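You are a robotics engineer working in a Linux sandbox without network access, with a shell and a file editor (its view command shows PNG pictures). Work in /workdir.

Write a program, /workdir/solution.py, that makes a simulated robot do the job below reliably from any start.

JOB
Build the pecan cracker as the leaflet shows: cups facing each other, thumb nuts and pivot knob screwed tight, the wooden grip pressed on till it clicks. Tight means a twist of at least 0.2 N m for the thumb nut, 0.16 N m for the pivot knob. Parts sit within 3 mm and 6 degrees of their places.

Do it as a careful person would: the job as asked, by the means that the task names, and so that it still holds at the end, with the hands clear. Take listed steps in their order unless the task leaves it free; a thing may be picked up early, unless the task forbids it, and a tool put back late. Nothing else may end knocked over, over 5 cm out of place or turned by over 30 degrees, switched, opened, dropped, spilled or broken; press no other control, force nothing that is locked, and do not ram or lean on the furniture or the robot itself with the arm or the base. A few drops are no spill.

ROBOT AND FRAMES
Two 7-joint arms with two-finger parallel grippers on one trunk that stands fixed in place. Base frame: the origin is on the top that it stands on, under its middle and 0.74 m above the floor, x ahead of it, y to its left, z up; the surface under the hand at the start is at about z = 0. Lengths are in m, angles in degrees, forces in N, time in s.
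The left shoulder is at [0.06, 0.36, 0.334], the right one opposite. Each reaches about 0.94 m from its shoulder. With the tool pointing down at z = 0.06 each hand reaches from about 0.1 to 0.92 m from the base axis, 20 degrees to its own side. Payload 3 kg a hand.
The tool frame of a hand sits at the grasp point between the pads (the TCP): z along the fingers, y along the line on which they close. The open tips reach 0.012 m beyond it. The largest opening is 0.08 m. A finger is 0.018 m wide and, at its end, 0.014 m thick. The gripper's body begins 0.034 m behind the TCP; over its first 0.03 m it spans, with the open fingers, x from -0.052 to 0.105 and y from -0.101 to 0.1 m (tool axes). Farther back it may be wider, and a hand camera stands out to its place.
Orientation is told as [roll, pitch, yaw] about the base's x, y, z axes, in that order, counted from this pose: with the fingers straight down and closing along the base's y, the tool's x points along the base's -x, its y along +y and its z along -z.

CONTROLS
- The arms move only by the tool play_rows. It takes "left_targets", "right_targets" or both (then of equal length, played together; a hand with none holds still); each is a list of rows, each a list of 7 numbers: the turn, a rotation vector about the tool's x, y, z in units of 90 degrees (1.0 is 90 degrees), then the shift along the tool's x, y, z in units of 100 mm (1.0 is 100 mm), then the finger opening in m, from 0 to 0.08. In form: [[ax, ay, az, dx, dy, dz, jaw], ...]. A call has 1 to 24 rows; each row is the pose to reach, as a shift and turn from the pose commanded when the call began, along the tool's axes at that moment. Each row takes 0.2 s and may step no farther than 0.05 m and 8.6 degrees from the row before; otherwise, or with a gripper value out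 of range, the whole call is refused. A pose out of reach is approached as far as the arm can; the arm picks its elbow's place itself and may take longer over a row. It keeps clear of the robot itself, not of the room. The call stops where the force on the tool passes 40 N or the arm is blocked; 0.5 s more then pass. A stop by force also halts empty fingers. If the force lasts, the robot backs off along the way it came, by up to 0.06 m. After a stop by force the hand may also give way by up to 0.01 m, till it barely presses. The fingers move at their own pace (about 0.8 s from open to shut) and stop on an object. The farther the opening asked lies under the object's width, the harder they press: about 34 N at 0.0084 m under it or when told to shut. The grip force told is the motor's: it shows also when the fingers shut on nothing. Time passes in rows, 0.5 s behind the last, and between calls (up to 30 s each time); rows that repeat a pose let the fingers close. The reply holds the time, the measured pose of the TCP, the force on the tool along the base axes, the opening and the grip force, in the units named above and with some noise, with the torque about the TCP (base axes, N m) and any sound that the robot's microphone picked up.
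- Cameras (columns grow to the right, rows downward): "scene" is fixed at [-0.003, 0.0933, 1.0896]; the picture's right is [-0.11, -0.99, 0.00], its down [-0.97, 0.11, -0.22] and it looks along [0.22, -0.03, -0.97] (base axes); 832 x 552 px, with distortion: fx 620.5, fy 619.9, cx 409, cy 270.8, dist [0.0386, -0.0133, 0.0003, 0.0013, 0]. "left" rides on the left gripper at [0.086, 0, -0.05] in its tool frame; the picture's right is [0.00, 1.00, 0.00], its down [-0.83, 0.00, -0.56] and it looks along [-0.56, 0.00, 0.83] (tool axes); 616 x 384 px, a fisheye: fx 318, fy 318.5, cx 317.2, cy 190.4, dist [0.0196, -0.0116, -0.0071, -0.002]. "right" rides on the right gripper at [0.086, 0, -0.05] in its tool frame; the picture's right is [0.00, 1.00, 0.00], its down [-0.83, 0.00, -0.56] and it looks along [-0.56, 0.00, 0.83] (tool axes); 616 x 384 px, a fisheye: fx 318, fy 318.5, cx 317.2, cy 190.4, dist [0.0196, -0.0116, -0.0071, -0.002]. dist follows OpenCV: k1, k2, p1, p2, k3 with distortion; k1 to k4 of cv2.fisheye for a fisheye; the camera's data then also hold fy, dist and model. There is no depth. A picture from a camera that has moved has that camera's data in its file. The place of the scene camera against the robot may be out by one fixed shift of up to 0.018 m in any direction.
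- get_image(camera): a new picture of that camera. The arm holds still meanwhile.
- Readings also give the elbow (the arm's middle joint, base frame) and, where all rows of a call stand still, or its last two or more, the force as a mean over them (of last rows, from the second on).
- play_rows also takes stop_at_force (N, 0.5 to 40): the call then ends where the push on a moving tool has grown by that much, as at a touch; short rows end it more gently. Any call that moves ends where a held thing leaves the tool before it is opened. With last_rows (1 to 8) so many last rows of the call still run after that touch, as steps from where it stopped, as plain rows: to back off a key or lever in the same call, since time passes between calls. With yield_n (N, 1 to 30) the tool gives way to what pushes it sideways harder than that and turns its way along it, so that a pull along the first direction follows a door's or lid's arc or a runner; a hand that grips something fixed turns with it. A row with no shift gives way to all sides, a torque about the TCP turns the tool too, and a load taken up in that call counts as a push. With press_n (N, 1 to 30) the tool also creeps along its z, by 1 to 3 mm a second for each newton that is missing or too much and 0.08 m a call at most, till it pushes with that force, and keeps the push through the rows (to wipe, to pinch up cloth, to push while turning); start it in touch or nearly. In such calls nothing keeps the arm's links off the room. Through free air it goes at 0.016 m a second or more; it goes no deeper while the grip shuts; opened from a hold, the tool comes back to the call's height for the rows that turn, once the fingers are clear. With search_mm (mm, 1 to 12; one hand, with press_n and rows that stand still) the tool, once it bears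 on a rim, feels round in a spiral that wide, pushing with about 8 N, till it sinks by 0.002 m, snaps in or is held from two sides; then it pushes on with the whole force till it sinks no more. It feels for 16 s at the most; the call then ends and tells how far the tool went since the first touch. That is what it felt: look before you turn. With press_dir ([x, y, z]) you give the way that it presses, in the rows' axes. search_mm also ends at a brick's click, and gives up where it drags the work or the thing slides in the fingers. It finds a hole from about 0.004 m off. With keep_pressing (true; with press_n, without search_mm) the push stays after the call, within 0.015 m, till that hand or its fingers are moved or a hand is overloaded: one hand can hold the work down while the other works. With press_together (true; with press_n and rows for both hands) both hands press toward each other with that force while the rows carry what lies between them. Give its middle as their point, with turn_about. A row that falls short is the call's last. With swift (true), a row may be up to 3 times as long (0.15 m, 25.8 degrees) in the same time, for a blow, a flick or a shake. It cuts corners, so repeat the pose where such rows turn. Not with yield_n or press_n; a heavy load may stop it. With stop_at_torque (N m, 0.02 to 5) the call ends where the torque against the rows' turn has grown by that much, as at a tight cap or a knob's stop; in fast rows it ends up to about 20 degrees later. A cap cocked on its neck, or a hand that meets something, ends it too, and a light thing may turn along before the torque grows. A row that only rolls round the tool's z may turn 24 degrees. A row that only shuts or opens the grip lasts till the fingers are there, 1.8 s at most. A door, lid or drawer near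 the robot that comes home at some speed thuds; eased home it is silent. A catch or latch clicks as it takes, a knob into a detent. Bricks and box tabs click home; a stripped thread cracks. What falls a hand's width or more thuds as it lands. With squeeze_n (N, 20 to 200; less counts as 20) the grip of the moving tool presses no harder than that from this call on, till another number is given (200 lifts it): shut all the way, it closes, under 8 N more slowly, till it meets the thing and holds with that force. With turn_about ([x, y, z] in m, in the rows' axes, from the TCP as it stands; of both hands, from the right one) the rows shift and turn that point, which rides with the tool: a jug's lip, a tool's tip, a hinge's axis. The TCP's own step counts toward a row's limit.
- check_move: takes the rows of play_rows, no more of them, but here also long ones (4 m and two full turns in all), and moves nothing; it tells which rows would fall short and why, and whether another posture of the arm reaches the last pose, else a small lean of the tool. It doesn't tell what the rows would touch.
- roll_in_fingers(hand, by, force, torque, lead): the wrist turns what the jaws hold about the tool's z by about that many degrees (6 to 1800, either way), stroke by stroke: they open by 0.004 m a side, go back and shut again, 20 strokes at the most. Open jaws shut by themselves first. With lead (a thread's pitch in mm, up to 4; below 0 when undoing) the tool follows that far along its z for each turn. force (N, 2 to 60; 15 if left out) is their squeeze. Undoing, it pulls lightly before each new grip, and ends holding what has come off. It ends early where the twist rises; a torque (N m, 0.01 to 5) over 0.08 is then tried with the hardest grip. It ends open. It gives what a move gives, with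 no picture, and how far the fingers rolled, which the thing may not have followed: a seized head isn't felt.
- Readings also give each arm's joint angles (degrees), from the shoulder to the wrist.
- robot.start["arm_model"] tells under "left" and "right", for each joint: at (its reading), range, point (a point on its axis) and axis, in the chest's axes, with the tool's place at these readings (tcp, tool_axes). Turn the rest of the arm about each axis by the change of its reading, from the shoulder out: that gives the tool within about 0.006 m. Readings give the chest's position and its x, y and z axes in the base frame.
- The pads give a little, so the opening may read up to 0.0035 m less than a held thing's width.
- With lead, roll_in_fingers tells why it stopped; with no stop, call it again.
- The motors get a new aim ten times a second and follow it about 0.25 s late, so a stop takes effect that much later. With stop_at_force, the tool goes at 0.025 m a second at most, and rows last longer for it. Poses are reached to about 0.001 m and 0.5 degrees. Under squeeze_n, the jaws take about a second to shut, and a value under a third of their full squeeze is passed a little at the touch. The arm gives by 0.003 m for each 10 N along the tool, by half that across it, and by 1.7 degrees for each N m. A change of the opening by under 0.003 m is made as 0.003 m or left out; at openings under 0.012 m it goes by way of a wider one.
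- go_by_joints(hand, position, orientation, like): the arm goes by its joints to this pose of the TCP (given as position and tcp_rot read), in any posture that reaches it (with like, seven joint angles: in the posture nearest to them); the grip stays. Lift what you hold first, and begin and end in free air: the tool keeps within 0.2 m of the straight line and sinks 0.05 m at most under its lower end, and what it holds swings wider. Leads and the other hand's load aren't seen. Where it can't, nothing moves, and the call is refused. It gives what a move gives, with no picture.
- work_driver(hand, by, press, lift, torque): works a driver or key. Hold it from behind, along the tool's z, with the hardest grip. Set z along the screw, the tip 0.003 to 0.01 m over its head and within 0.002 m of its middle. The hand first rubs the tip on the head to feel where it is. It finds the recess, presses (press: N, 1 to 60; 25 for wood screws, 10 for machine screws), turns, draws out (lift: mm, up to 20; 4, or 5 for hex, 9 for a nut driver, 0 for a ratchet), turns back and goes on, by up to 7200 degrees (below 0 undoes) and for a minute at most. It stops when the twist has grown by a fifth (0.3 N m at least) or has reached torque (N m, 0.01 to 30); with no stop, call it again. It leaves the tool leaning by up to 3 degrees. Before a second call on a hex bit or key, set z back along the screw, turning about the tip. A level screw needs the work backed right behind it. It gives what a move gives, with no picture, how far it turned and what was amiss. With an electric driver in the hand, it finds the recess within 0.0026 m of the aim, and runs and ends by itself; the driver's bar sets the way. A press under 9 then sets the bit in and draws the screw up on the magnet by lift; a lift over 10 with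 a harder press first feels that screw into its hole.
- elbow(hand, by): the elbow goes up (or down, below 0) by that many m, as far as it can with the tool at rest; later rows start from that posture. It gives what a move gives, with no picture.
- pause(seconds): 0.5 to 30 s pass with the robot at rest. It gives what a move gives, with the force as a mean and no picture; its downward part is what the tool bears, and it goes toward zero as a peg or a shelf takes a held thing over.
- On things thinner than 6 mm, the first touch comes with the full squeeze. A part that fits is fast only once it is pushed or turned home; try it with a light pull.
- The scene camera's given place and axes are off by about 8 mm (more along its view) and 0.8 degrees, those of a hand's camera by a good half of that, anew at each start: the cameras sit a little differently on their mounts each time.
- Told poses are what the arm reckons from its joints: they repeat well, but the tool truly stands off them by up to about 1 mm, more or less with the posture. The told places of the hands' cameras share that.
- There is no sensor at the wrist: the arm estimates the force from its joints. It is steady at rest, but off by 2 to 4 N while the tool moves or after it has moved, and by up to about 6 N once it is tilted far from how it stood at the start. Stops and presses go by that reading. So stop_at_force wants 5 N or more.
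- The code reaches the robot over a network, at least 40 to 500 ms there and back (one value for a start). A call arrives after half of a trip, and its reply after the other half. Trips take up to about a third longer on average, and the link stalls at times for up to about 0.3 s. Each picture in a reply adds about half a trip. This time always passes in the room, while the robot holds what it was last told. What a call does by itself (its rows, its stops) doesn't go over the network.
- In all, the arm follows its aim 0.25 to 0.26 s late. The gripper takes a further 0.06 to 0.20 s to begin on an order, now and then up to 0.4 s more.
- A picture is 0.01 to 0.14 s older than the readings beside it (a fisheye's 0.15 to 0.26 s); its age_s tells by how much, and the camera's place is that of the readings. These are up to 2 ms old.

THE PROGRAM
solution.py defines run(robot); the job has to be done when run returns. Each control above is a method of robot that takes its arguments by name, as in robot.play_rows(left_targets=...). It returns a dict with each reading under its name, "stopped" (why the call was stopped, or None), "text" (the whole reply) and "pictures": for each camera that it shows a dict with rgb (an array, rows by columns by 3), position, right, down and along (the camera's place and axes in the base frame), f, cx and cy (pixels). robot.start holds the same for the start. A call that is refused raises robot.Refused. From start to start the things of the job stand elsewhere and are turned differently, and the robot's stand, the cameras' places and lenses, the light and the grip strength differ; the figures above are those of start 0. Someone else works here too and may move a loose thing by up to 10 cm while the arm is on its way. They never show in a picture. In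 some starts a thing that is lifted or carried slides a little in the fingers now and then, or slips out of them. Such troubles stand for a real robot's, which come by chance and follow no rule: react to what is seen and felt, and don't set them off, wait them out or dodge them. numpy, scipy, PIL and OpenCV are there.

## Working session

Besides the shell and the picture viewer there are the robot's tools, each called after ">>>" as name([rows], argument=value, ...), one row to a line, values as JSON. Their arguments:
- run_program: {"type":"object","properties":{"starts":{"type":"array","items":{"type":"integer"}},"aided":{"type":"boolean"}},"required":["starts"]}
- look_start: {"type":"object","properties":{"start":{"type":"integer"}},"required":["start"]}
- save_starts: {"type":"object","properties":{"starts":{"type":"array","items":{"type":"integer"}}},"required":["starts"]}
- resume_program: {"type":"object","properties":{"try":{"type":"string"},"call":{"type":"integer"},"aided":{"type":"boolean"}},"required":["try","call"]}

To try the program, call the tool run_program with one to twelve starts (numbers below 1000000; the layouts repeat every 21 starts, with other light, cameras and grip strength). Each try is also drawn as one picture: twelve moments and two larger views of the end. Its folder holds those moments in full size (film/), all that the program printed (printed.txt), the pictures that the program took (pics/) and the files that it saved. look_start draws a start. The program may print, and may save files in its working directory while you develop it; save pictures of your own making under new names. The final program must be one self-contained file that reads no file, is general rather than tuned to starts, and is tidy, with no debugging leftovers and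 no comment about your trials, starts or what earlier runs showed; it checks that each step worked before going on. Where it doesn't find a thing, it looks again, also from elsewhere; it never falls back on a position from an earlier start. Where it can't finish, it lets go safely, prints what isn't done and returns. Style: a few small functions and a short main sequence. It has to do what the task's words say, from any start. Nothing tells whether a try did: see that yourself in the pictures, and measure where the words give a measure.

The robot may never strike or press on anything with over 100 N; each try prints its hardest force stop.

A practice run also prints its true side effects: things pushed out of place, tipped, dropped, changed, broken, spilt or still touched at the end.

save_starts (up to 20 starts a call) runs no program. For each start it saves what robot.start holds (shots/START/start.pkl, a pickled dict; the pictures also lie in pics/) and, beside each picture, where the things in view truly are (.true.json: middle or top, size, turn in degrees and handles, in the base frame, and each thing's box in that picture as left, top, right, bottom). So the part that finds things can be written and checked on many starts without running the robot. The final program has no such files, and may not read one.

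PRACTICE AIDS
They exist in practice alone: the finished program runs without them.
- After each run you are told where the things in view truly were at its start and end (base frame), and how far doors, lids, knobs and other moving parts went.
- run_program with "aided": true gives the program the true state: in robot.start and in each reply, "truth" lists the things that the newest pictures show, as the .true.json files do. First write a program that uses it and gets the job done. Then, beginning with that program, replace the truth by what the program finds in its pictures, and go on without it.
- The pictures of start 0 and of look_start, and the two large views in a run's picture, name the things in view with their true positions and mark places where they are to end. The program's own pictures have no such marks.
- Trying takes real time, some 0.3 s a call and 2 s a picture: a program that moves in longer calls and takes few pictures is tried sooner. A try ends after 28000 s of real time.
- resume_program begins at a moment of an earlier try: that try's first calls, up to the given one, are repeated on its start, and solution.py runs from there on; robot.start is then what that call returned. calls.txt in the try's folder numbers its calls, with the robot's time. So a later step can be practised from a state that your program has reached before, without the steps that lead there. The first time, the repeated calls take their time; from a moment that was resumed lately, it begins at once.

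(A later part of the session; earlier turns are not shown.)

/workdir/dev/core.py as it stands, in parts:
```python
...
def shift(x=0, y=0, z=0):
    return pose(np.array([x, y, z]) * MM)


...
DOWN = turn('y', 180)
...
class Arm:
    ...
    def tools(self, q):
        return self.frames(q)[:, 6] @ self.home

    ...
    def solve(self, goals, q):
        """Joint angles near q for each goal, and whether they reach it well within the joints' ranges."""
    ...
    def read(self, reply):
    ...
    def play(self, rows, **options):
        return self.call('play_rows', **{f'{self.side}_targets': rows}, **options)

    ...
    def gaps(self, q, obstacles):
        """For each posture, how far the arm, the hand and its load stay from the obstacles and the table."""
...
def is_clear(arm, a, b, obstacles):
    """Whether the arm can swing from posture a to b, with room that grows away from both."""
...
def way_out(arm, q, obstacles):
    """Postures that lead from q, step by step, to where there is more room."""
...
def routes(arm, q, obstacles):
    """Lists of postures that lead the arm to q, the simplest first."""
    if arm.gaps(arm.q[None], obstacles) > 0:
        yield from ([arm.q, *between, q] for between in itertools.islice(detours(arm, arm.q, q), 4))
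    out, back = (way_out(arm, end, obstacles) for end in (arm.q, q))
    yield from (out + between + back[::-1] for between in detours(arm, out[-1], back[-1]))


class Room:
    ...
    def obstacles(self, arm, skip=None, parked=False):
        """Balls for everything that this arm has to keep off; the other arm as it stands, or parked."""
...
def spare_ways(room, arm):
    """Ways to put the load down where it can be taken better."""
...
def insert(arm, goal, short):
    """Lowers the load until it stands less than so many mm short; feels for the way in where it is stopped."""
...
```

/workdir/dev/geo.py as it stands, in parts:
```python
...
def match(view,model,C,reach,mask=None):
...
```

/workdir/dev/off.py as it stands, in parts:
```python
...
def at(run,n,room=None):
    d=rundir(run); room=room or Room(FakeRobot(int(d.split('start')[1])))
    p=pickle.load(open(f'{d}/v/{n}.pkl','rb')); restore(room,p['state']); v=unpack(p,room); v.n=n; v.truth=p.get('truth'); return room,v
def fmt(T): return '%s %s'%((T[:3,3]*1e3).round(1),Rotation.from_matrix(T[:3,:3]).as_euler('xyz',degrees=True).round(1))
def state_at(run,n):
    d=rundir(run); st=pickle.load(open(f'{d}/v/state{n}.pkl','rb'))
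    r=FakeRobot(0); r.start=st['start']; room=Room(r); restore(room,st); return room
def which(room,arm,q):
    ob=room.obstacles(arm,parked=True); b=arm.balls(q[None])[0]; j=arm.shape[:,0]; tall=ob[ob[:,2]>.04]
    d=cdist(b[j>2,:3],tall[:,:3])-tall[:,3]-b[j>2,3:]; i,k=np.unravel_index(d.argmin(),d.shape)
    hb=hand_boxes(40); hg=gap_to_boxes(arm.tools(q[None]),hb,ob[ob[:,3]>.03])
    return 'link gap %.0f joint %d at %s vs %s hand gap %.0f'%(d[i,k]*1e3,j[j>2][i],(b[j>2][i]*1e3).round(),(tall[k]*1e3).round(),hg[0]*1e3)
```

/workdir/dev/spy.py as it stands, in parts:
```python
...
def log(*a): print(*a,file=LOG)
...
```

```bash
cd /workdir; f=runs/027_start2/log.txt; n=$(grep -n "does not reach" $f | head -1 | cut -d: -f1); sed -n "$((n-22)),$((n+60))p" $f | sed -e 's/stopped in row \([0-9]*\) ([a-z]* hand): the force on the tool changed by as much as was asked.*/TOUCH/' -e 's/play_rows //' -e 's/  */ /g' | cut -c1-330 | grep -v "merit\|look\|sightings [^p]" | head -48
```

```text
!! TROUBLE in pick pivot knob : it is not where it was
!! TROUBLE in install pivot knob : it is not where it was
# 657 recover pivot knob
 > 658 1323s l 24x[ 24.1 -0. -88.9] {'stop_at_force': 12} @ [ 67.3 -125.4 108.8] [0.0, 15.2, 86.6] w51.6 F [-1.8, -0.5, -0.5] T 0.07 
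# 658 seek pivot knob
 > 659 1325s l go_by_joints @ [ 106.9 -125.7 108.8] [0.1, 15.2, 86.6] w51.6 F [-2.4, 0.0, -1.5] T -0.04 [39, 18, 37, 146, -44, 8, -157] 
 > 660 1326s l go_by_joints @ [ 147.6 -125.3 108.7] [0.1, 15.2, 86.6] w51.6 F [-2.2, -0.3, -0.1] T 0.02 [31, 19, 40, 145, -43, 8, -164] 
 > 661 1329s l go_by_joints @ [474.7 125.7 300.3] [0.0, -0.2, -135.1] w51.6 F [-1.7, -1.3, -1.0] T -0.19 [29, -10, 0, 135, 0, 55, -106] 
 > 662 1332s l go_by_joints @ [392.1 471.8 420.5] [-0.2, 0.0, 0.1] w51.6 F [-1.0, -1.0, 0.5] T -0.13 [-21, -38, 2, 141, 1, 77, -20] 
 > 663 1333s l go_by_joints @ [420.5 499.9 420.1] [-0.2, 0.2, 0.0] w51.6 F [-2.1, -1.8, -0.4] T 0.11 [-21, -31, 0, 136, 0, 75, -21] 
 > 664 1336s r go_by_joints @ [ 139.5 -129.9 200.2] [0.1, 45.1, 55.0] w23.7 F [-3.8, -0.3, 2.1] T 0.28 [61, -11, 4, 153, 8, 83, 6] 
 sightings pivot knob [('0.72', [-11.0, -112.0, 8.0]), ('0.15', [98.0, -224.0, 8.0]), ('0.13', [394.0, -356.0, 8.0]), ('0.13', [62.0, -277.0, 7.0])] 0.3s
# 666 install pivot knob
 direct_ways pivot knob 0 [] 0.5s
 rough_ways pivot knob 12 [('r', 5.0, 52), ('r', 5.1, 52), ('r', 5.1, 52)] 7.7s
# 666 pick pivot knob
 > 667 1351s r go_by_joints @ [ 162.8 -106.6 223.6] [0.2, 45.0, 55.0] w23.7 F [-3.6, -1.4, 2.4] T 0.16 [60, -9, 3, 146, 6, 87, 5] 
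 REFUSED 667 go_by_joints it found no way there; nothing moved
 > 668 1353s r 5x[-24.7 81.3 -37.7] @ [121.1 -24.1 232.7] [5.0, 29.7, 80.1] w23.7 F [-1.1, -1.0, 0.7] T 0.09 
 > 669 1357s r 6x[-39.5 93.6 -44.2] @ [ 44.1 50.8 258.6] [4.9, 14.2, 102.8] w23.7 F [-1.1, -1.0, 0.9] T 0.05 
 > 670 1359s r 7x[-59.2 104.1 -49. ] @ [ 27.5 57.1 264.8] [4.3, 12.0, 106.1] w23.7 F [-1.1, -2.4, -0.4] T 0.03 [160, -23, -64, 138, -19, 67, 5] right hand out of reach, approached as far as the arm can: row 2 (row 2: the arm would meet the robot's body; short by 0.018 m and 4.0 degrees)
!! TROUBLE in pick pivot knob : the hand does not reach there
!! TROUBLE in install pivot knob : the hand does not reach there
# 670 recover pivot knob
# 670 seek pivot knob
 > 671 1360s r go_by_joints @ [ 50.8 80. 288.4] [4.5, 11.9, 106.1] w23.7 F [-1.8, -1.6, 0.3] T -0.06 [154, -17, -60, 132, -13, 70, -3] 
 > 672 1361s r go_by_joints @ [ 74.2 103.6 311.3] [4.4, 12.0, 106.1] w23.7 F [-2.0, 0.2, 0.1] T 0.21 [149, -11, -58, 126, -8, 73, -10] 
 > 673 1363s r go_by_joints @ [ 97. 80.1 334.3] [4.4, 11.9, 106.1] w23.7 F [-1.4, -2.0, 0.4] T -0.03 [154, -25, -62, 127, -20, 79, -3] 
 > 674 1366s r go_by_joints @ [ 162.8 -107. 222.8] [-0.1, 44.9, 54.6] w23.7 F [-5.8, -0.2, 0.7] T 0.46 [61, -9, 2, 146, 6, 87, 6] 
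 > 675 1368s r go_by_joints @ [ 139.8 -130. 200.1] [-0.2, 44.9, 54.7] w23.7 F [-4.7, -2.3, 1.4] T 0.14 [62, -11, 3, 153, 8, 83, 6] 
 sightings pivot knob [('0.72', [-11.0, -112.0, 8.0]), ('0.19', [-60.0, 66.0, 8.0]), ('0.15', [98.0, -225.0, 8.0]), ('0.14', [394.0, -356.0, 8.0])] 0.3s
# 677 install pivot knob
 direct_ways pivot knob 0 [] 0.5s
 rough_ways pivot knob 84 [('l', 7.4, 52), ('l', 7.5, 52), ('l', 7.5, 52)] 26.1s
 direct_ways pivot knob 2 [('l', 4.1, 0), ('r', 11.3, 0)] 0.9s
# 677 pick pivot knob
 > 678 1403s r go_by_joints @ [ 419.6 -499.8 419.8] [0.0, 0.1, -0.1] w23.7 F [-2.4, 0.7, -0.7] T 0.22 [-22, -31, 0, 136, 0, 75, -21] 
 > 679 1407s l go_by_joints @ [391.6 471.7 419.8] [-0.1, 0.0, 0.1] w51.6 F [-0.2, -0.4, 0.8] T -0.11 [-20, -38, 1, 141, 1, 77, -19] 
 > 680 1412s l go_by_joints @ [428.3 57.7 300.4] [0.0, -0.2, 137.1] w51.6 F [-1.6, -0.3, 0.8] T -0.02 [36, -10, 4, 135, 1, 55, -184] 
 REFUSED 680 go_by_joints it found no way there; nothing moved
 > 681 1416s l 12x[-44. 221.5 58.8] @ [245. -74. 240.5] [-3.2, -13.9, 105.2] w51.6 F [-0.2, -0.4, 1.0] T -0.01 
 > 682 1420s l 12x[-18.9 227.3 33.8] @ [ 20.3 -104.6 201. ] [0.2, -25.0, 71.4] w51.6 F [0.9, 0.3, 0.7] T 0.11 
 REFUSED 682 go_by_joints it found no way there; nothing moved
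 > 683 1422s l 2x[11.6 1.6 24.1] @ [ 18.5 -104. 174.3] [0.1, -25.0, 71.5] w51.6 F [1.2, -1.6, 0.5] T 0.11 
 > 684 1423s l 2x[ 9.9 -1.7 21.1] @ [ 19.8 -103.9 151.1] [0.2, -25.1, 71.6] w51.6 F [0.9, 0.0, 1.9] T 0.1 
 REFUSED 684 go_by_joints it found no way there; nothing moved
 > 685 1424s l 1x[ 0.6 -0.5 -0.1] @ [ 20.1 -105.1 151. ] [0.2, -25.1, 71.5] w51.6 F [1.3, 0.5, 1.3] T -0.01 
 REFUSED 685 go_by_joints it found no way there; nothing moved
```

```bash
cd /workdir; f=runs/027_start2/log.txt; n=$(grep -n "REFUSED 685" $f | head -1 | cut -d: -f1); sed -n "$((n+1)),$((n+110))p" $f | sed -e 's/stopped in row \([0-9]*\) ([a-z]* hand): the force on the tool changed by as much as was asked.*/TOUCH/' -e 's/play_rows //' -e 's/  */ /g' | cut -c1-150 | grep -v "merit\|look\|sightings [^p]\|fit \|REFUSED" | head -50; n=$(grep -n "TROUBLE in pick pivot" $f | head -1 | cut -d: -f1); sed -n "$((n-12)),$((n-1))p" $f | cut -c1-150
```

```text
 > 686 1426s l 1x[-0.4 0.2 0.2] @ [ 20.1 -105.1 151. ] [0.2, -25.1, 71.5] w51.6 F [1.2, 0.7, 1.4] T -0.01 
 > 687 1427s l 1x[-0.4 0.2 0.2] @ [ 20. -104.5 151. ] [-0.4, -24.7, 71.8] w51.6 F [1.6, 0.7, 1.1] T 0.26 
 > 688 1429s l 2x[10.2 15.1 13.5] @ [ 5.2 -102.4 134.4] [0.1, -25.1, 71.6] w51.6 F [0.2, -0.7, 1.5] T 0.26 
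 > 689 1430s l 1x[10.7 12. 8. ] @ [ -8.6 -104.9 122.1] [0.1, -25.2, 71.6] w51.6 F [0.4, -1.4, 0.7] T 0.17 
 > 690 1432s l 2x[ 7.7 6.4 29.6] @ [-13.2 -97.9 92. ] [0.4, -26.7, 71.4] w51.6 F [0.4, -0.8, 1.5] T 0.35 
 > 691 1433s l 1x[ 8.4 -6.9 6.1] @ [ -7.7 -104.6 83.4] [0.1, -25.2, 71.5] w51.6 F [1.3, -1.3, 1.3] T 0.32 
 > 692 1434s l 1x[-0. 0. -0.] @ [ -7.9 -104.3 83.4] [0.1, -25.2, 71.5] w51.6 F [1.2, -1.2, 1.6] T 0.3 
 > 695 1438s l 3x[4. 0.1 8.1] {'stop_at_force': 8} @ [ -8.1 -104.6 74. ] [0.1, -25.2, 71.5] w51.6 F [0.8, -2.0, 1.8] T 0.23 
 > 696 1442s l 15x[24. -0.1 51.3] {'stop_at_force': 8} @ [ -8.2 -104.9 17.3] [0.0, -24.7, 71.6] w51.6 F [0.5, -0.6, 1.4] T 0.24 
 > 699 1444s l 1x[-0.2 -0. 0. ] {'stop_at_force': 8} @ [ -8.2 -104.9 17.5] [0.0, -24.7, 71.6] w51.6 F [0.3, -0.7, 1.1] T 0.22 
 > 700 1446s l 1x[ 0. 0. -0.] @ [ -8.3 -104.8 17.4] [0.1, -25.2, 71.5] w31.9 F [0.9, -1.2, 1.5] T 0.19 
 > 703 1450s l 4x[-27.7 0.1 -58.8] @ [ -7.5 -104.2 82.4] [0.2, -25.2, 71.5] w31.9 F [-0.2, 0.1, -0.9] T -0.02 
# 703 set_aside left
 spare_ways left 4 [('l', 3.3, 42), ('l', 3.7, 42), ('l', 3.9, 42)] 9.8s
!! TROUBLE in set_aside left : there is no free way for the arm
!! TROUBLE in install pivot knob : there is no free way for the arm
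# 703 recover pivot knob
 > 704 1478s l 7x[-11.8 0.1 -25. ] {'stop_at_force': 12} @ [ -8.2 -104. 110.6] [0.1, -25.2, 71.5] w31.9 F [-0.3, -0.8, -0.8] T -0.08 
# 704 set_aside left
 spare_ways left 8 [('l', 3.1, 42), ('l', 3.1, 42), ('l', 3.1, 42)] 14.4s
!! TROUBLE in set_aside left : there is no free way for the arm
!! TROUBLE in recover pivot knob : there is no free way for the arm
# 704 recover pivot knob
# 704 set_aside left
 spare_ways left 8 [('l', 3.7, 42), ('l', 3.8, 42), ('l', 3.9, 42)] 16.4s
!! TROUBLE in set_aside left : there is no free way for the arm
!! TROUBLE in recover pivot knob : there is no free way for the arm
# 704 recover pivot knob
# 704 set_aside left
 spare_ways left 10 [('l', 3.7, 42), ('l', 3.8, 42), ('l', 5.7, 42)] 17.2s
 > 705 1509s l go_by_joints @ [ 20.1 -103.7 139. ] [0.2, -25.1, 71.5] w31.9 F [0.0, -0.8, 0.9] T -0.11 [35, 37, 65, 123, -37, 74, -165] 
 > 706 1510s l go_by_joints @ [ -8.3 -103.7 167.3] [0.1, -25.2, 71.5] w31.9 F [0.7, -0.3, -0.4] T -0.06 [36, 35, 68, 122, -33, 76, -164] 
 > 707 1511s l go_by_joints @ [ -8.8 -104. 200.6] [0.2, -25.1, 71.5] w31.9 F [0.1, -0.6, -0.1] T 0.1 [32, 32, 73, 121, -30, 79, -165] 
 > 708 1513s l 3x[ -9.7 -36.3 36.6] @ [ 33.3 -91.8 171.1] [-6.0, -27.2, 83.1] w31.9 F [0.8, -1.2, 0.4] T 0.14 
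 > 709 1514s l 3x[-10.6 -52.5 -5.4] @ [ 54.6 -92.8 176.8] [-8.0, -25.3, 88.7] w31.9 F [-0.3, -0.7, 0.7] T 0.06 [28, 28, 68, 125, -31, 76, -156] left h
 > 710 1519s l go_by_joints @ [ 77.7 -69.6 200.3] [-8.0, -25.3, 88.6] w31.8 F [0.8, -1.0, 0.0] T -0.09 [17, 21, 76, 129, -27, 75, -162] 
 > 711 1520s l go_by_joints @ [106.4 -70.1 227.9] [-8.0, -25.3, 88.7] w31.8 F [-0.2, 0.5, 0.1] T -0.03 [8, 18, 82, 128, -25, 78, -168] 
 > 712 1522s l go_by_joints @ [129.6 -46.8 251.5] [-7.9, -25.2, 88.8] w31.8 F [-0.1, -0.8, -0.7] T -0.11 [-16, 13, 104, 132, -21, 78, -173] 
 > 713 1523s l go_by_joints @ [157.4 -18.2 251. ] [-8.0, -25.5, 88.8] w31.8 F [0.2, -0.9, -0.2] T 0.16 [-27, 20, 110, 136, -28, 80, -172] 
 > 714 1527s l go_by_joints @ [ 432.7 -197. 122.2] [0.0, -25.3, 161.6] w31.8 F [-1.2, -0.1, 1.0] T -0.07 [48, 49, 6, 74, 9, 79, -149] 
 > 715 1528s l go_by_joints @ [ 432.8 -197.8 82.8] [0.2, -25.3, 161.6] w31.8 F [-0.9, -1.3, 0.5] T -0.18 [50, 53, 4, 73, 12, 76, -151] 
# 717 check_hold left
 > 718 1533s l 9x[14.9 -0.2 31.7] {'stop_at_force': 8} @ [ 433. -196.8 47.4] [0.1, -25.3, 161.6] w31.8 F [-1.6, -0.9, 1.4] T 0.02 
 > 719 1537s l 16x[13.4 0.6 28.8] {'stop_at_force': 8} @ [ 432.6 -198. 17.9] [0.1, -24.7, 161.6] w31.8 F [-1.5, 1.3, 7.3] T 0.05 
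# 719 let_go left
 > 720 1539s l 1x[ 0. 0. -0.] @ [ 432.7 -197.9 17.8] [0.0, -24.8, 161.6] w42.8 F [-0.4, 0.0, 2.1] T 0.03 
 > 721 1541s l 9x[-27.3 0. -59. ] @ [ 432.2 -198. 80.1] [0.0, -24.8, 161.6] w42.8 F [-1.2, -0.9, 0.5] T -0.13 
 > 722 1542s l 1x[-0.7 -0.3 -2.6] @ [ 433.5 -197.4 83. ] [0.0, -24.8, 161.6] w42.8 F [-0.9, -0.5, 0.6] T -0.13 
# 722 seek pivot knob
 > 723 1544s l go_by_joints @ [ 433.1 -197.2 199.5] [0.0, -24.7, 161.7] w42.8 F [-1.5, -1.6, -0.2] T -0.15 [47, 43, 7, 72, 9, 85, -147] 
    > 648 1304s l go_by_joints   @ [ 135.8 -124.4  110. ] [-0.1, 14.7, 86.7] w26.6 F [-2.2, 0.0, 0.4] T 0.07 [36, 18, 37, 146, -38, 8, -165] 
    > 649 1306s l go_by_joints   @ [ 107.  -124.7   82.4] [0.0, 15.2, 86.5] w26.6 F [-1.3, -0.3, 0.1] T 0.25 [50, 21, 25, 144, -52, 4, -150] 
    > 650 1307s l go_by_joints   @ [  67.3 -124.2   81.9] [0.0, 15.2, 86.6] w26.6 F [-0.8, -0.6, -1.4] T -0.08 [57, 20, 22, 144, -55, 4, -142] 
    > 651 1309s l play_rows 1x[ 0. -0.  0.]  @ [  67.2 -124.3   81.7] [0.0, 15.2, 86.6] w51.6 F [-0.2, -0.3, -1.3] T 0.03  
    look 653 left
   fit pivot knob [653] (4, 4, 0.5) -> 0.74 moved [ 0.2 -0.4 -0.2] [-0. -0. -0.]
   merit pivot knob 0.74
    > 654 1312s l play_rows 2x[-1.6 -0.2  7.8] {'stop_at_force': 8} @ [  68.1 -124.8   73.6] [0.0, 14.7, 86.6] w51.6 F [-0.9, -0.8, 0.2] T 0.19  
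    > 655 1316s l play_rows 15x[-14.3   0.6  55. ] {'stop_at_force': 8} @ [  66.8 -125.2   17.9] [0.0, 15.2, 86.7] w51.6 F [-1.6, -1.1, 0.9] T 0.06  
    look 657 left
   fit pivot knob [653, 657] (1.5, 1.5, 0.5) -> 0.32 moved [-0.   0.1 -0.2] [-0. -0. -0.]
   merit pivot knob 0.00
```

```bash
cd /workdir; export OPENBLAS_NUM_THREADS=1; cat > dev/t16.py <<'E'
import sys; sys.path.insert(0,'/workdir/dev')
from off import *
room=state_at('027_start2',677); room,v=at('027_start2',702,room); arm=room.arms[0]
arm.q=arm.solve((shift(z=65)@arm.tools(arm.q[None])[0])[None],arm.q[None])[0][0]; arm.tool=arm.tools(arm.q[None])[0]
ob=room.obstacles(arm); print(arm.q.round(),arm.gaps(arm.q[None],ob)*1e3,which(room,arm,arm.q))
out=way_out(arm,arm.q,ob)
for q in out: print(q.round(),(arm.tools(q[None])[0][:3,3]*1e3).round(),arm.gaps(q[None],ob)*1e3,which(room,arm,q))
t=time.time(); ways=spare_ways(room,arm); print(time.time()-t)
for w in ways[:3]:
    t=time.time(); ok=[all(is_clear(arm,a,b,ob) for a,b in zip(r,r[1:])) for r in routes(arm,w.q,ob)]; print(w.q.round(),fmt(w.goal@DOWN),sum(ok),len(ok),time.time()-t)
E
python3 dev/t16.py
```

```text
[  43.   43.   58.  121.  -41.   70. -160.] [0.93] link gap -4 joint 4 at [  76. -172.  293.   57.] vs [  85. -295.  334.   77.] hand gap 100
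[  43.   43.   58.  121.  -41.   70. -160.] [  -9. -104.   82.] [0.93] link gap -4 joint 4 at [  76. -172.  293.   57.] vs [  85. -295.  334.   77.] hand gap 100
[  39.   42.   58.  123.  -42.   69. -163.] [  31. -104.   82.] [4.91] link gap -1 joint 5 at [  -1. -204.  306.   52.] vs [  85. -295.  334.   77.] hand gap 77
[  33.   38.   59.  129.  -43.   66. -165.] [ 60. -76.  82.] [8.94] link gap 4 joint 4 at [ 15. -54. 314.  57.] vs [-49.   0. 303.  24.] hand gap 100
[  28.   34.   65.  129.  -38.   69. -168.] [ 60. -76. 122.] [9.29] link gap 4 joint 5 at [  27. -176.  346.   52.] vs [  85. -295.  334.   77.] hand gap 61
[  23.   29.   71.  129.  -33.   72. -171.] [ 60. -76. 162.] [13.09] link gap 8 joint 4 at [  3. -56. 392.  57.] vs [-66.   0. 384.  24.] hand gap 35
[  16.   25.   76.  129.  -31.   75. -176.] [ 88. -76. 191.] [20.35] link gap 15 joint 5 at [  60. -160.  378.   52.] vs [  85. -295.  334.   77.] hand gap 31
8.41736650466919
[  39.   50.   34.   88.  -43.   76. -200.] [ 362.5 -192.6   17.5] [  0.1 -25.2  71.5] 0 35 3.4600863456726074
[  39.    9.   30.  151.  -29.   45. -194.] [202.5  47.4  17.5] [  0.1 -25.2  71.5] 0 35 3.5041866302490234
[  54.   44.    5.   90.   13.   67. -148.] [ 352.6 -197.5   17.5] [  0.1 -25.2 161.5] 0 35 3.4180989265441895
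```

```bash
cd /workdir; show(){ f=runs/027_start$1/log.txt; n=$(grep -n "$2" $f | head -1 | cut -d: -f1); sed -n "$((n-$3)),$((n+$4))p" $f | sed -e 's/stopped in row \([0-9]*\) ([a-z]* hand): the force on the tool changed by as much as was asked.*/TOUCH/' -e 's/play_rows //' -e 's/  */ /g' -e 's/hardest press.*//' | cut -c1-${5:-170} | grep -v "go_by_joints\|^ look"; echo; }; show 11 "does not go in" 16 1 300; show 12 "does not reach" 6 1 330; show 17 "did not close" 10 8; show 17 "not down in" 26 1;  show 1 "pick shell guard : it is not" 4 14
```

```text
 fit pivot knob [693] (0.2, 0.2, 0.2) -> 0.70 moved [ 0.1 -0. 0.2] [0. 0. 0.]
 fit pivot knob [693] (3, 0.4, 3) -> 0.71 moved [-0.4 -0.1 0.5] [ 0. -0. -0.]
 fit pivot knob [693] (3, 0.4, 3) -> 0.70 moved [-0.6 -0.1 0.6] [ 0. -0.1 -0. ]
 fit pivot knob [693] (6, 0.4, 6) -> 0.70 moved [-0.7 -0.1 0.7] [ 0. -0.2 -0. ]
 fit base [687, 693] (1.5, 1.5, 0.7) -> 0.53 moved [-0.1 -0.5 0.1] [ 0. -0. 0.]
 > 694 1215s r 1x[-0.3 0.1 2.1] {'stop_at_force': 8} @ [ 407.8 -122.8 83.1] [0.4, -0.3, 48.7] w32.8 F [-0.4, 1.3, 0.8] T 0.19 
 > 695 1216s r 1x[-0.6 -1. -0.2] {'stop_at_force': 8} @ [ 409.8 -122.8 83.3] [0.4, -0.4, 48.7] w32.8 F [-1.3, 1.5, -0.1] T 0.26 
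 > 696 1217s r 1x[ 0.8 0.5 -0. ] {'stop_at_force': 8} @ [ 408.2 -123.1 83.3] [0.3, -0.4, 49.2] w32.8 F [-0.4, 1.1, -0.3] T 0.21 
 > 697 1218s r 1x[-0.5 -0.5 -0. ] {'stop_at_force': 8} @ [ 409.9 -123. 83.3] [0.8, 0.3, 48.7] w32.8 F [-1.7, 0.4, -0.3] T 0.14 
# 697 insert right
 > 698 1220s r 14x[-0.1 -0.2 13.8] {'stop_at_force': 8} @ [ 409.5 -122.9 80.7] [0.4, 0.3, 48.7] w32.4 F [-1.3, 1.6, 0.8] T 0.17 [31, 11, 3, 152, -1, 18, -14] TOUCH
 > 699 1237s r 1x[0. 0. 0.] {'press_n': 8, 'search_mm': 3, 'press_dir': [-0.0052359638314194564, -0.00698116460057274, 0.9999619232868697]} @ [ 409.7 -122.6 80.8] [1.0, -0.1, 49.7] w32.4 F [-2.0, -7.8, 9.4] T 0.12 [30, 11, 4, 152, 0, 18, -16] the right tool went since the first touch: [0.0002, 0.000
 > 700 1238s r 12x[ 0. -0.2 11.3] {'stop_at_force': 8} @ [ 409.5 -122.5 80.8] [0.7, 0.0, 49.6] w32.4 F [-1.5, -4.3, 5.9] T 0.13 [30, 11, 4, 152, 0, 18, -16] TOUCH
 > 701 1244s r 1x[0. 0. 0.] {'press_n': 8, 'search_mm': 3, 'press_dir': [1.2332290207207907e-16, -0.012217000835247172, 0.9999253696604522]} @ [ 409.8 -123.2 80.9] [1.3, -0.3, 49.9] w32.4 F [-1.0, 1.5, 0.9] T 0.15 [29, 11, 5, 152, 1, 18, -18] the right tool went since the first touch: [0.0002, -0.00
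 > 702 1246s r 12x[ 0.1 -0.3 11.4] {'stop_at_force': 8} @ [ 409.9 -123.2 80.9] [1.3, -0.3, 49.8] w32.4 F [-1.6, 0.7, 1.4] T 0.07 [29, 11, 5, 152, 1, 18, -17] TOUCH
 > 703 1263s r 1x[0. 0. 0.] {'press_n': 8, 'search_mm': 3, 'press_dir': [0.005235963831419704, -0.022687022580426198, 0.999728905098373]} @ [ 409.5 -123.4 80.8] [0.2, -1.0, 49.8] w32.4 F [-0.3, 4.3, 5.7] T 0.09 [29, 11, 4, 152, -1, 16, -15] the right tool went since the first touch: [-0.0004, -0.000
!! TROUBLE in insert right : it does not go in
!! TROUBLE in install pivot knob : it does not go in

 > 918 1497s r 1x[ 0. -0. 0.] @ [212.1 218.2 121.9] [-0.1, 0.0, 45.1] w31.8 F [0.7, -1.7, -0.1] T -0.01 
 fit shell guard [920] (4, 4, 0.5) -> 0.78 moved [0.1 1.2 0. ] [-0. -0. -0.]
 merit shell guard 0.78
 > 921 1500s r 2x[-1.2 1.3 7.8] {'stop_at_force': 8} @ [212. 220.6 114.6] [-0.2, 0.0, 45.2] w31.8 F [-0.8, -2.5, 1.7] T 0.06 
 > 922 1502s r 15x[ 0.4 -0.3 57.5] {'stop_at_force': 8} @ [211.7 220.3 76.8] [0.2, 0.3, 44.7] w31.8 F [0.2, -1.0, 1.9] T -0.03 [52, 34, 23, 115, -22, 35, 45] right hand out of reach, approached as far as the arm can: row 11 (row 11: the arm would meet the robot's body; short by 0.005 m and 0.0 degrees)
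!! TROUBLE in pick shell guard : the hand does not reach there
!! TROUBLE in install shell guard : the hand does not reach there

 fit anvil [110] (4, 4, 0.5) -> 0.74 moved [ 0.6 -0.2 -0.1] [ 0. 0. -0.]
 merit anvil 0.74
 > 111 234s r 3x[ 3.6 -0.5 7.2] {'stop_at_force': 8} @ [128.4 231.2 91.5] [-0.3, -24.9, 110.5] w72.8 F [-1.1, 1.1, 0.1] T -0.08 
 > 112 238s r 15x[23.9 0.3 51.6] {'stop_at_force': 8} @ [128.5 231.1 34.8] [0.2, -24.9, 110.3] w72.8 F [-0.5, 0.3, 0.8] T -0.08 
 fit anvil [110, 114] (1.5, 1.5, 0.5) -> 0.75 moved [ 0. -0.3 0.3] [ 0. 0. -0.8]
 merit anvil 0.73
 > 115 241s r 1x[ 0. 0.4 -0. ] {'stop_at_force': 8} @ [128.7 230.9 34.9] [0.1, -25.4, 109.3] w72.8 F [-0.1, 0.1, 1.9] T -0.12 
 > 116 243s r 1x[ 0. 0. -0.] @ [128.3 230.9 34.5] [0.0, -25.1, 109.2] w49.6 F [-0.2, 2.5, 1.5] T -0.07 
!! TROUBLE in pick anvil : the fingers did not close on it
!! TROUBLE in install anvil : the fingers did not close on it
# 116 recover anvil
# 116 let_go right
 > 117 244s r 1x[-0. 0. -0.] @ [128.3 230.8 34.4] [0.0, -25.1, 109.2] w57.7 F [-0.2, 1.3, 1.5] T -0.08 
 > 118 245s r 1x[ 0. 0. -0.] @ [128.3 230.9 34.4] [0.0, -25.1, 109.2] w57.7 F [-0.3, 1.5, 1.2] T -0.12 
 > 119 250s r 19x[-32.1 0. -68.5] {'stop_at_force': 12} @ [127.6 230.7 110. ] [0.0, -25.1, 109.2] w57.7 F [0.5, 1.2, -0.4] T -0.22 
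# 119 seek anvil

 fit shell guard [1002] (3, 0.4, 3) -> 0.72 moved [ 1.1 0.5 -0.5] [-0. -0.1 0. ]
 fit shell guard [1002] (6, 0.4, 6) -> 0.72 moved [ 1.1 0.5 -0.5] [-0. -0.1 0. ]
 fit base [998, 1002] (1.5, 1.5, 0.7) -> 0.56 moved [-0.2 -0. 0.1] [-0. 0. -0.]
 > 1003 1963s r 1x[ 0.3 -0.1 2. ] {'stop_at_force': 8} @ [353.7 33.4 98.1] [-0.4, 0.1, 168.1] w12.4 F [1.0, 1.8, -0.6] T 0.02 
 > 1004 1964s r 1x[ 0.5 -0.3 0.6] {'stop_at_force': 8} @ [354.9 33.4 96.6] [-0.3, 0.1, 168.0] w12.4 F [0.9, 2.2, -0.3] T -0.03 
 > 1005 1966s r 1x[-0.7 -0. -0.9] {'stop_at_force': 8} @ [353.6 34.2 98. ] [-0.3, 0.1, 168.1] w12.4 F [1.2, 1.3, -0.5] T -0.08 
 > 1006 1967s r 1x[0.7 0.5 0.5] {'stop_at_force': 8} @ [355. 33.7 97.7] [0.2, 0.3, 167.5] w12.4 F [1.4, 0.6, 0.9] T -0.11 
# 1006 insert right
 > 1007 1969s r 7x[-0.1 -0. 12.2] {'stop_at_force': 8} @ [354.3 33.6 90.4] [0.1, 0.5, 167.6] w12.4 F [1.0, 0.1, 1.6] T -0.04 [53, 17, 0, 139, -2, 24, -113] TOUCH
 > 1008 1983s r 1x[-0. -0. -0.] {'press_n': 8, 'search_mm': 3, 'press_dir': [-0.008726535498373813, -0.0017452619091421206, 0.9999604000354533]} @ [368.3 30.2 84.9] [-0.1
 > 1009 1984s r 1x[-0. -0. -0.6] {'stop_at_force': 8} @ [368.2 30.4 85.9] [-0.1, -0.5, 167.9] w12.4 F [0.3, 0.7, 0.5] T 0.01 
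# 1009 let_go right
 > 1010 1985s r 1x[ 0. -0. 0.] @ [368.2 30.3 85.9] [-0.1, -0.5, 168.0] w20.5 F [0.3, 0.7, 0.7] T 0.01 
 > 1011 1987s r 5x[ -0.3 -0.1 -38. ] @ [367.7 30.3 123. ] [-0.1, -0.5, 168.0] w20.5 F [2.4, 0.5, -0.2] T -0.14 
# 1011 measure shell guard
 fit base [1014, 1017] (1.5, 1.5, 0.7) -> 0.55 moved [-0.1 -0. -0.1] [ 0. 0. -0.]
 fit shell guard [1014, 1017] (1, 1, 0.5) -> 0.79 moved [ 2.3 -0.5 0.1] [0. 0. 0.6]
 fit shell guard [1014, 1017] 3 -> 0.80 moved [ 2.2 -0.6 -1.3] [0. 0. 0.2]
 fit shell guard [1014, 1017] 3 -> 0.88 moved [ 1.5 -0.5 -0.1] [0.4 3. 0.2]
 fit shell guard [1014, 1017] 4 -> 0.47 moved [ 8.4 -2.7 -1.6] [0. 0. 0.8]
 merit shell guard 0.79
 MEASURED shell guard 16.0 mm 0.7 deg [ 0.7 16. -0. ] [ 0. 0. -179.3] | TRUE [ 0.6 16.2 -1.3] yaw 0 tilt 3
!! TROUBLE in install shell guard : it is not down in its seat
# 1017 recover shell guard

 > 1518 2516s r 1x[ 0. 0. -0.] @ [384.3 78.1 153.8] [0.0, 0.1, 48.3] w31.7 F [-1.4, 0.6, 0.0] T 0.04 [52, 15, 1, 128, -1, 37, 6] 
 fit shell guard [1520] (4, 4, 0.5) -> 0.87 moved [-0.5 1. 0.3] [ 0. -0. -0.1]
 merit shell guard 0.35
!! TROUBLE in pick shell guard : it is not where it was
!! TROUBLE in true_up shell guard : it is not where it was
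!! TROUBLE in install shell guard : it is not where it was
# 1520 recover shell guard
# 1520 measure shell guard
 fit base [1523, 1526] (1.5, 1.5, 0.7) -> 0.57 moved [-0.8 1.3 0.1] [ 0. -0. 0.2]
 fit shell guard [1523, 1526] (1, 1, 0.5) -> 0.85 moved [ 0.2 -0.1 0.1] [ 0. 0. -0.]
 fit shell guard [1523, 1526] 3 -> 0.85 moved [ 0.2 -0.1 0.1] [ 0. 0. -0.]
 fit shell guard [1523, 1526] 3 -> 0.85 moved [ 0.2 -0.1 0.1] [ 0.1 0.1 -0. ]
 fit shell guard [1523, 1526] 4 -> 0.85 moved [ 2.2 -0.5 0.7] [ 0. 0. -0.5]
 merit shell guard 0.85
```

```bash
cd /workdir; grep -h "search_mm" runs/02[4-7]*/log.txt | sed -e 's/.*@//' -e 's/hardest press.*//' -e 's/\[[-0-9, ]*\] the/the/' | cut -c1-330 | head -12; echo; python3 - <<'E'
import re,glob,collections
A=collections.defaultdict(list);B=collections.defaultdict(list);H=collections.defaultdict(list);C=collections.defaultdict(list)
for f in glob.glob('runs/027*/log.txt'):
    L=open(f).read().split('\n'); cur=None
    for i,l in enumerate(L):
        m=re.match(r'# \d+ install (.*)',l)
        if m: cur=m[1]
        m=re.match(r'\s+fit (.*) \[\d+\] \(4, 4, 0.5\) -> ([-\d.]+)',l)
        if m: A[m[1]].append((float(m[2]),float(L[i+1].split()[-1])))
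        m=re.match(r'\s+fit (.*) \[\d+, \d+\] \(1.5, 1.5, 0.5\) -> ([-\d.]+)',l)
        if m: B[m[1]].append((float(m[2]),float(L[i+1].split()[-1])))
        m=re.match(r'\s+fit base \[(.*)\] \(1.5, 1.5, 0.7\) -> ([-\d.]+)',l)
        if m: C[cur].append(float(m[2]))
        if re.match(r'# \d+ insert',l):
            m=re.search(r'x\[\s*\S+\s+\S+\s+([-\d.]+)\s*\].*@ \[\s*\S+\s+\S+\s+([-\d.]+)',L[i+1]); 
            z0=[float(x[1]) for x in (re.search(r'@ \[\s*\S+\s+\S+\s+([-\d.]+)',k) for k in L[i-6:i]) if x][-1]
            if m and cur!='grip': H[cur].append(round(float(m[2])-(z0-float(m[1])+2),1))
for k in A: print(k,sorted(A[k])[:4],'|',sorted(B[k],key=lambda x:x[1])[:3],'base',min(C[k]))
for k in H: print(k,sorted(H[k]))
E
```

```text
 [341.8 136.1  53.4] [0.1, 0.0, 88.6] w39.9 F [2.2, 1.8, -0.7] T 0.08 the right tool went since the first touch: [-0.0012, -0.0004, -0.0049] | stopped in row 1 (right hand): it sank and bears again, or is held from two sides; the commanded pose is now the measured one
 [340.   85.3  87.5] [0.0, -0.2, 88.5] w12.3 F [1.4, 3.3, 7.0] T 0.07 the right tool went since the first touch: [0.0004, -0.0024, -0.0002]
 [341.2  84.5  87.6] [0.0, -0.1, 91.6] w12.3 F [-2.1, 5.9, 6.6] T 0.2 the right tool went since the first touch: [0.0023, -0.0006, 0.0001]
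 [340.9  86.6  87.6] [0.0, 0.0, 92.5] w12.3 F [-3.2, 3.4, 7.4] T 0.12 the right tool went since the first touch: [0.0, 0.0022, 0.0]
 [342.   82.5  88.8] [-0.6, 0.9, -134.6] w12.6 F [-0.1, 2.2, 0.2] T 0.0 the right tool went since the first touch: [0.0024, -0.0038, 0.0006] | stopped in row 1 (right hand): it sank and bears again, or is held from two sides; the commanded pose is now the measured one
 [339.   83.5  87.8] [-0.6, 1.6, -133.1] w12.6 F [3.2, 4.1, 6.4] T 0.06 the right tool went since the first touch: [-0.003, 0.0001, -0.0002]
 [340.8  84.6  87.4] [-0.4, 1.2, -131.2] w12.6 F [-0.5, 2.8, 6.3] T 0.06 the right tool went since the first touch: [0.0024, 0.0015, -0.0002]
 [342.7  85.5  87.4] [0.4, -0.7, -46.2] w12.6 F [0.5, 0.1, 0.0] T -0.05 the left tool went since the first touch: [0.0028, 0.0001, -0.0051] | stopped in row 1 (left hand): it sank and bears again, or is held from two sides; the commanded pose is now the measured one
 [341.5  83.   87.2] [0.4, -0.1, -45.3] w12.6 F [6.3, 6.5, 6.7] T -0.05 the left tool went since the first touch: [-0.0013, -0.0023, -0.0002]
 [340.3  88.1  86.8] [0.1, -0.2, -45.2] w12.6 F [0.5, 1.9, 6.2] T 0.12 the left tool went since the first touch: [-0.0001, 0.0048, -0.0003]
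 [340.8  86.6  87.4] [-0.4, 0.7, -136.2] w12.6 F [0.5, 0.2, -0.9] T 0.18 the left tool went since the first touch: [0.0006, 0.0025, -0.007] | stopped in row 1 (left hand): it sank and bears again, or is held from two sides; the commanded pose is now the measured one
 [337.4  89.   87. ] [-0.1, 0.7, -135.0] w12.6 F [2.5, -4.7, 8.6] T -0.01 the left tool went since the first touch: [-0.0034, 0.0027, -0.0002]

shell pan [(0.73, 0.73), (0.75, 0.75), (0.8, 0.8), (0.81, 0.81)] | [(0.69, 0.64), (0.74, 0.67), (0.78, 0.75)] base 0.59
anvil [(0.69, 0.68), (0.74, 0.74), (0.74, 0.74), (0.75, 0.75)] | [(0.63, 0.41), (0.8, 0.47), (0.75, 0.5)] base 0.53
ram [(0.58, 0.42), (0.64, 0.64), (0.66, 0.63), (0.69, 0.69)] | [(0.58, 0.4), (0.59, 0.52), (0.53, 0.55)] base 0.54
keeper plate [(0.02, 0.01), (0.49, 0.49), (0.51, 0.51), (0.7, 0.43)] | [(0.71, 0.69), (0.78, 0.71), (0.76, 0.71)] base 0.54
thumb nut [(0.0, 0.0), (0.01, 0.0), (0.62, 0.62), (0.62, 0.62)] | [(0.8, 0.38), (0.65, 0.43), (0.55, 0.47)] base 0.52
spacer [(0.81, 0.81), (0.82, 0.82), (0.83, 0.83), (0.84, 0.84)] | [(0.72, 0.61), (0.76, 0.68), (0.8, 0.72)] base 0.52
lever [(0.64, 0.64), (0.64, 0.64), (0.66, 0.66), (0.69, 0.69)] | [(0.75, 0.28), (0.79, 0.31), (0.59, 0.39)] base 0.48
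pivot knob [(0.72, 0.72), (0.73, 0.73), (0.73, 0.73), (0.74, 0.74)] | [(0.32, 0.0), (0.68, 0.61), (0.7, 0.62)] base 0.47
toggle link [(0.81, 0.81), (0.82, 0.82), (0.85, 0.85), (0.87, 0.87)] | [(0.81, 0.74), (0.77, 0.75), (0.86, 0.81)] base 0.46
grip [(0.54, 0.55), (0.56, 0.56), (0.63, 0.61), (0.64, 0.64)] | [(0.68, 0.4), (0.69, 0.41), (0.58, 0.42)] base 0.39
shell guard [(0.71, 0.71), (0.72, 0.72), (0.75, 0.75), (0.77, 0.77)] | [(0.78, 0.54), (0.67, 0.59), (0.69, 0.63)] base 0.45
shell pan [-1.6, -1.3, -1.3, -1.0, -0.8, -0.8, -0.7, -0.3, -0.2, -0.2]
anvil [-0.5, -0.1, 0.0, 0.0, 0.1, 0.2, 0.3, 0.7, 29.5, 29.6]
ram [0.1, 0.2, 0.3, 0.5, 0.9, 0.9, 1.3, 18.7, 18.9, 19.0]
keeper plate [-1.0, -0.8, -0.7, -0.6, -0.6, -0.5, -0.3, -0.1, 0.0, 12.5, 12.7, 13.3, 13.4, 13.6]
thumb nut [5.6, 5.7, 5.7, 5.9, 6.0, 6.1, 6.2, 6.2, 6.2, 6.2, 6.4, 6.4, 6.5, 6.5, 6.5, 6.7, 6.7, 7.4, 7.9, 8.1, 8.3, 8.4, 8.5, 8.7, 9.0]
spacer [-0.5, 0.0, 0.1, 0.1, 0.1, 0.1, 0.5, 32.3]
lever [-0.5, -0.3, -0.1, 0.0, 0.1, 0.2, 0.2, 0.9]
pivot knob [7.8, 7.8, 7.8, 8.2, 8.4, 8.8, 8.8, 9.1, 9.2]
toggle link [0.0, 0.1, 0.2, 0.3, 0.4, 0.4, 0.6, 0.8]
shell guard [-0.2, 0.0, 0.0, 0.0, 0.5, 0.7, 1.5, 2.9]
```

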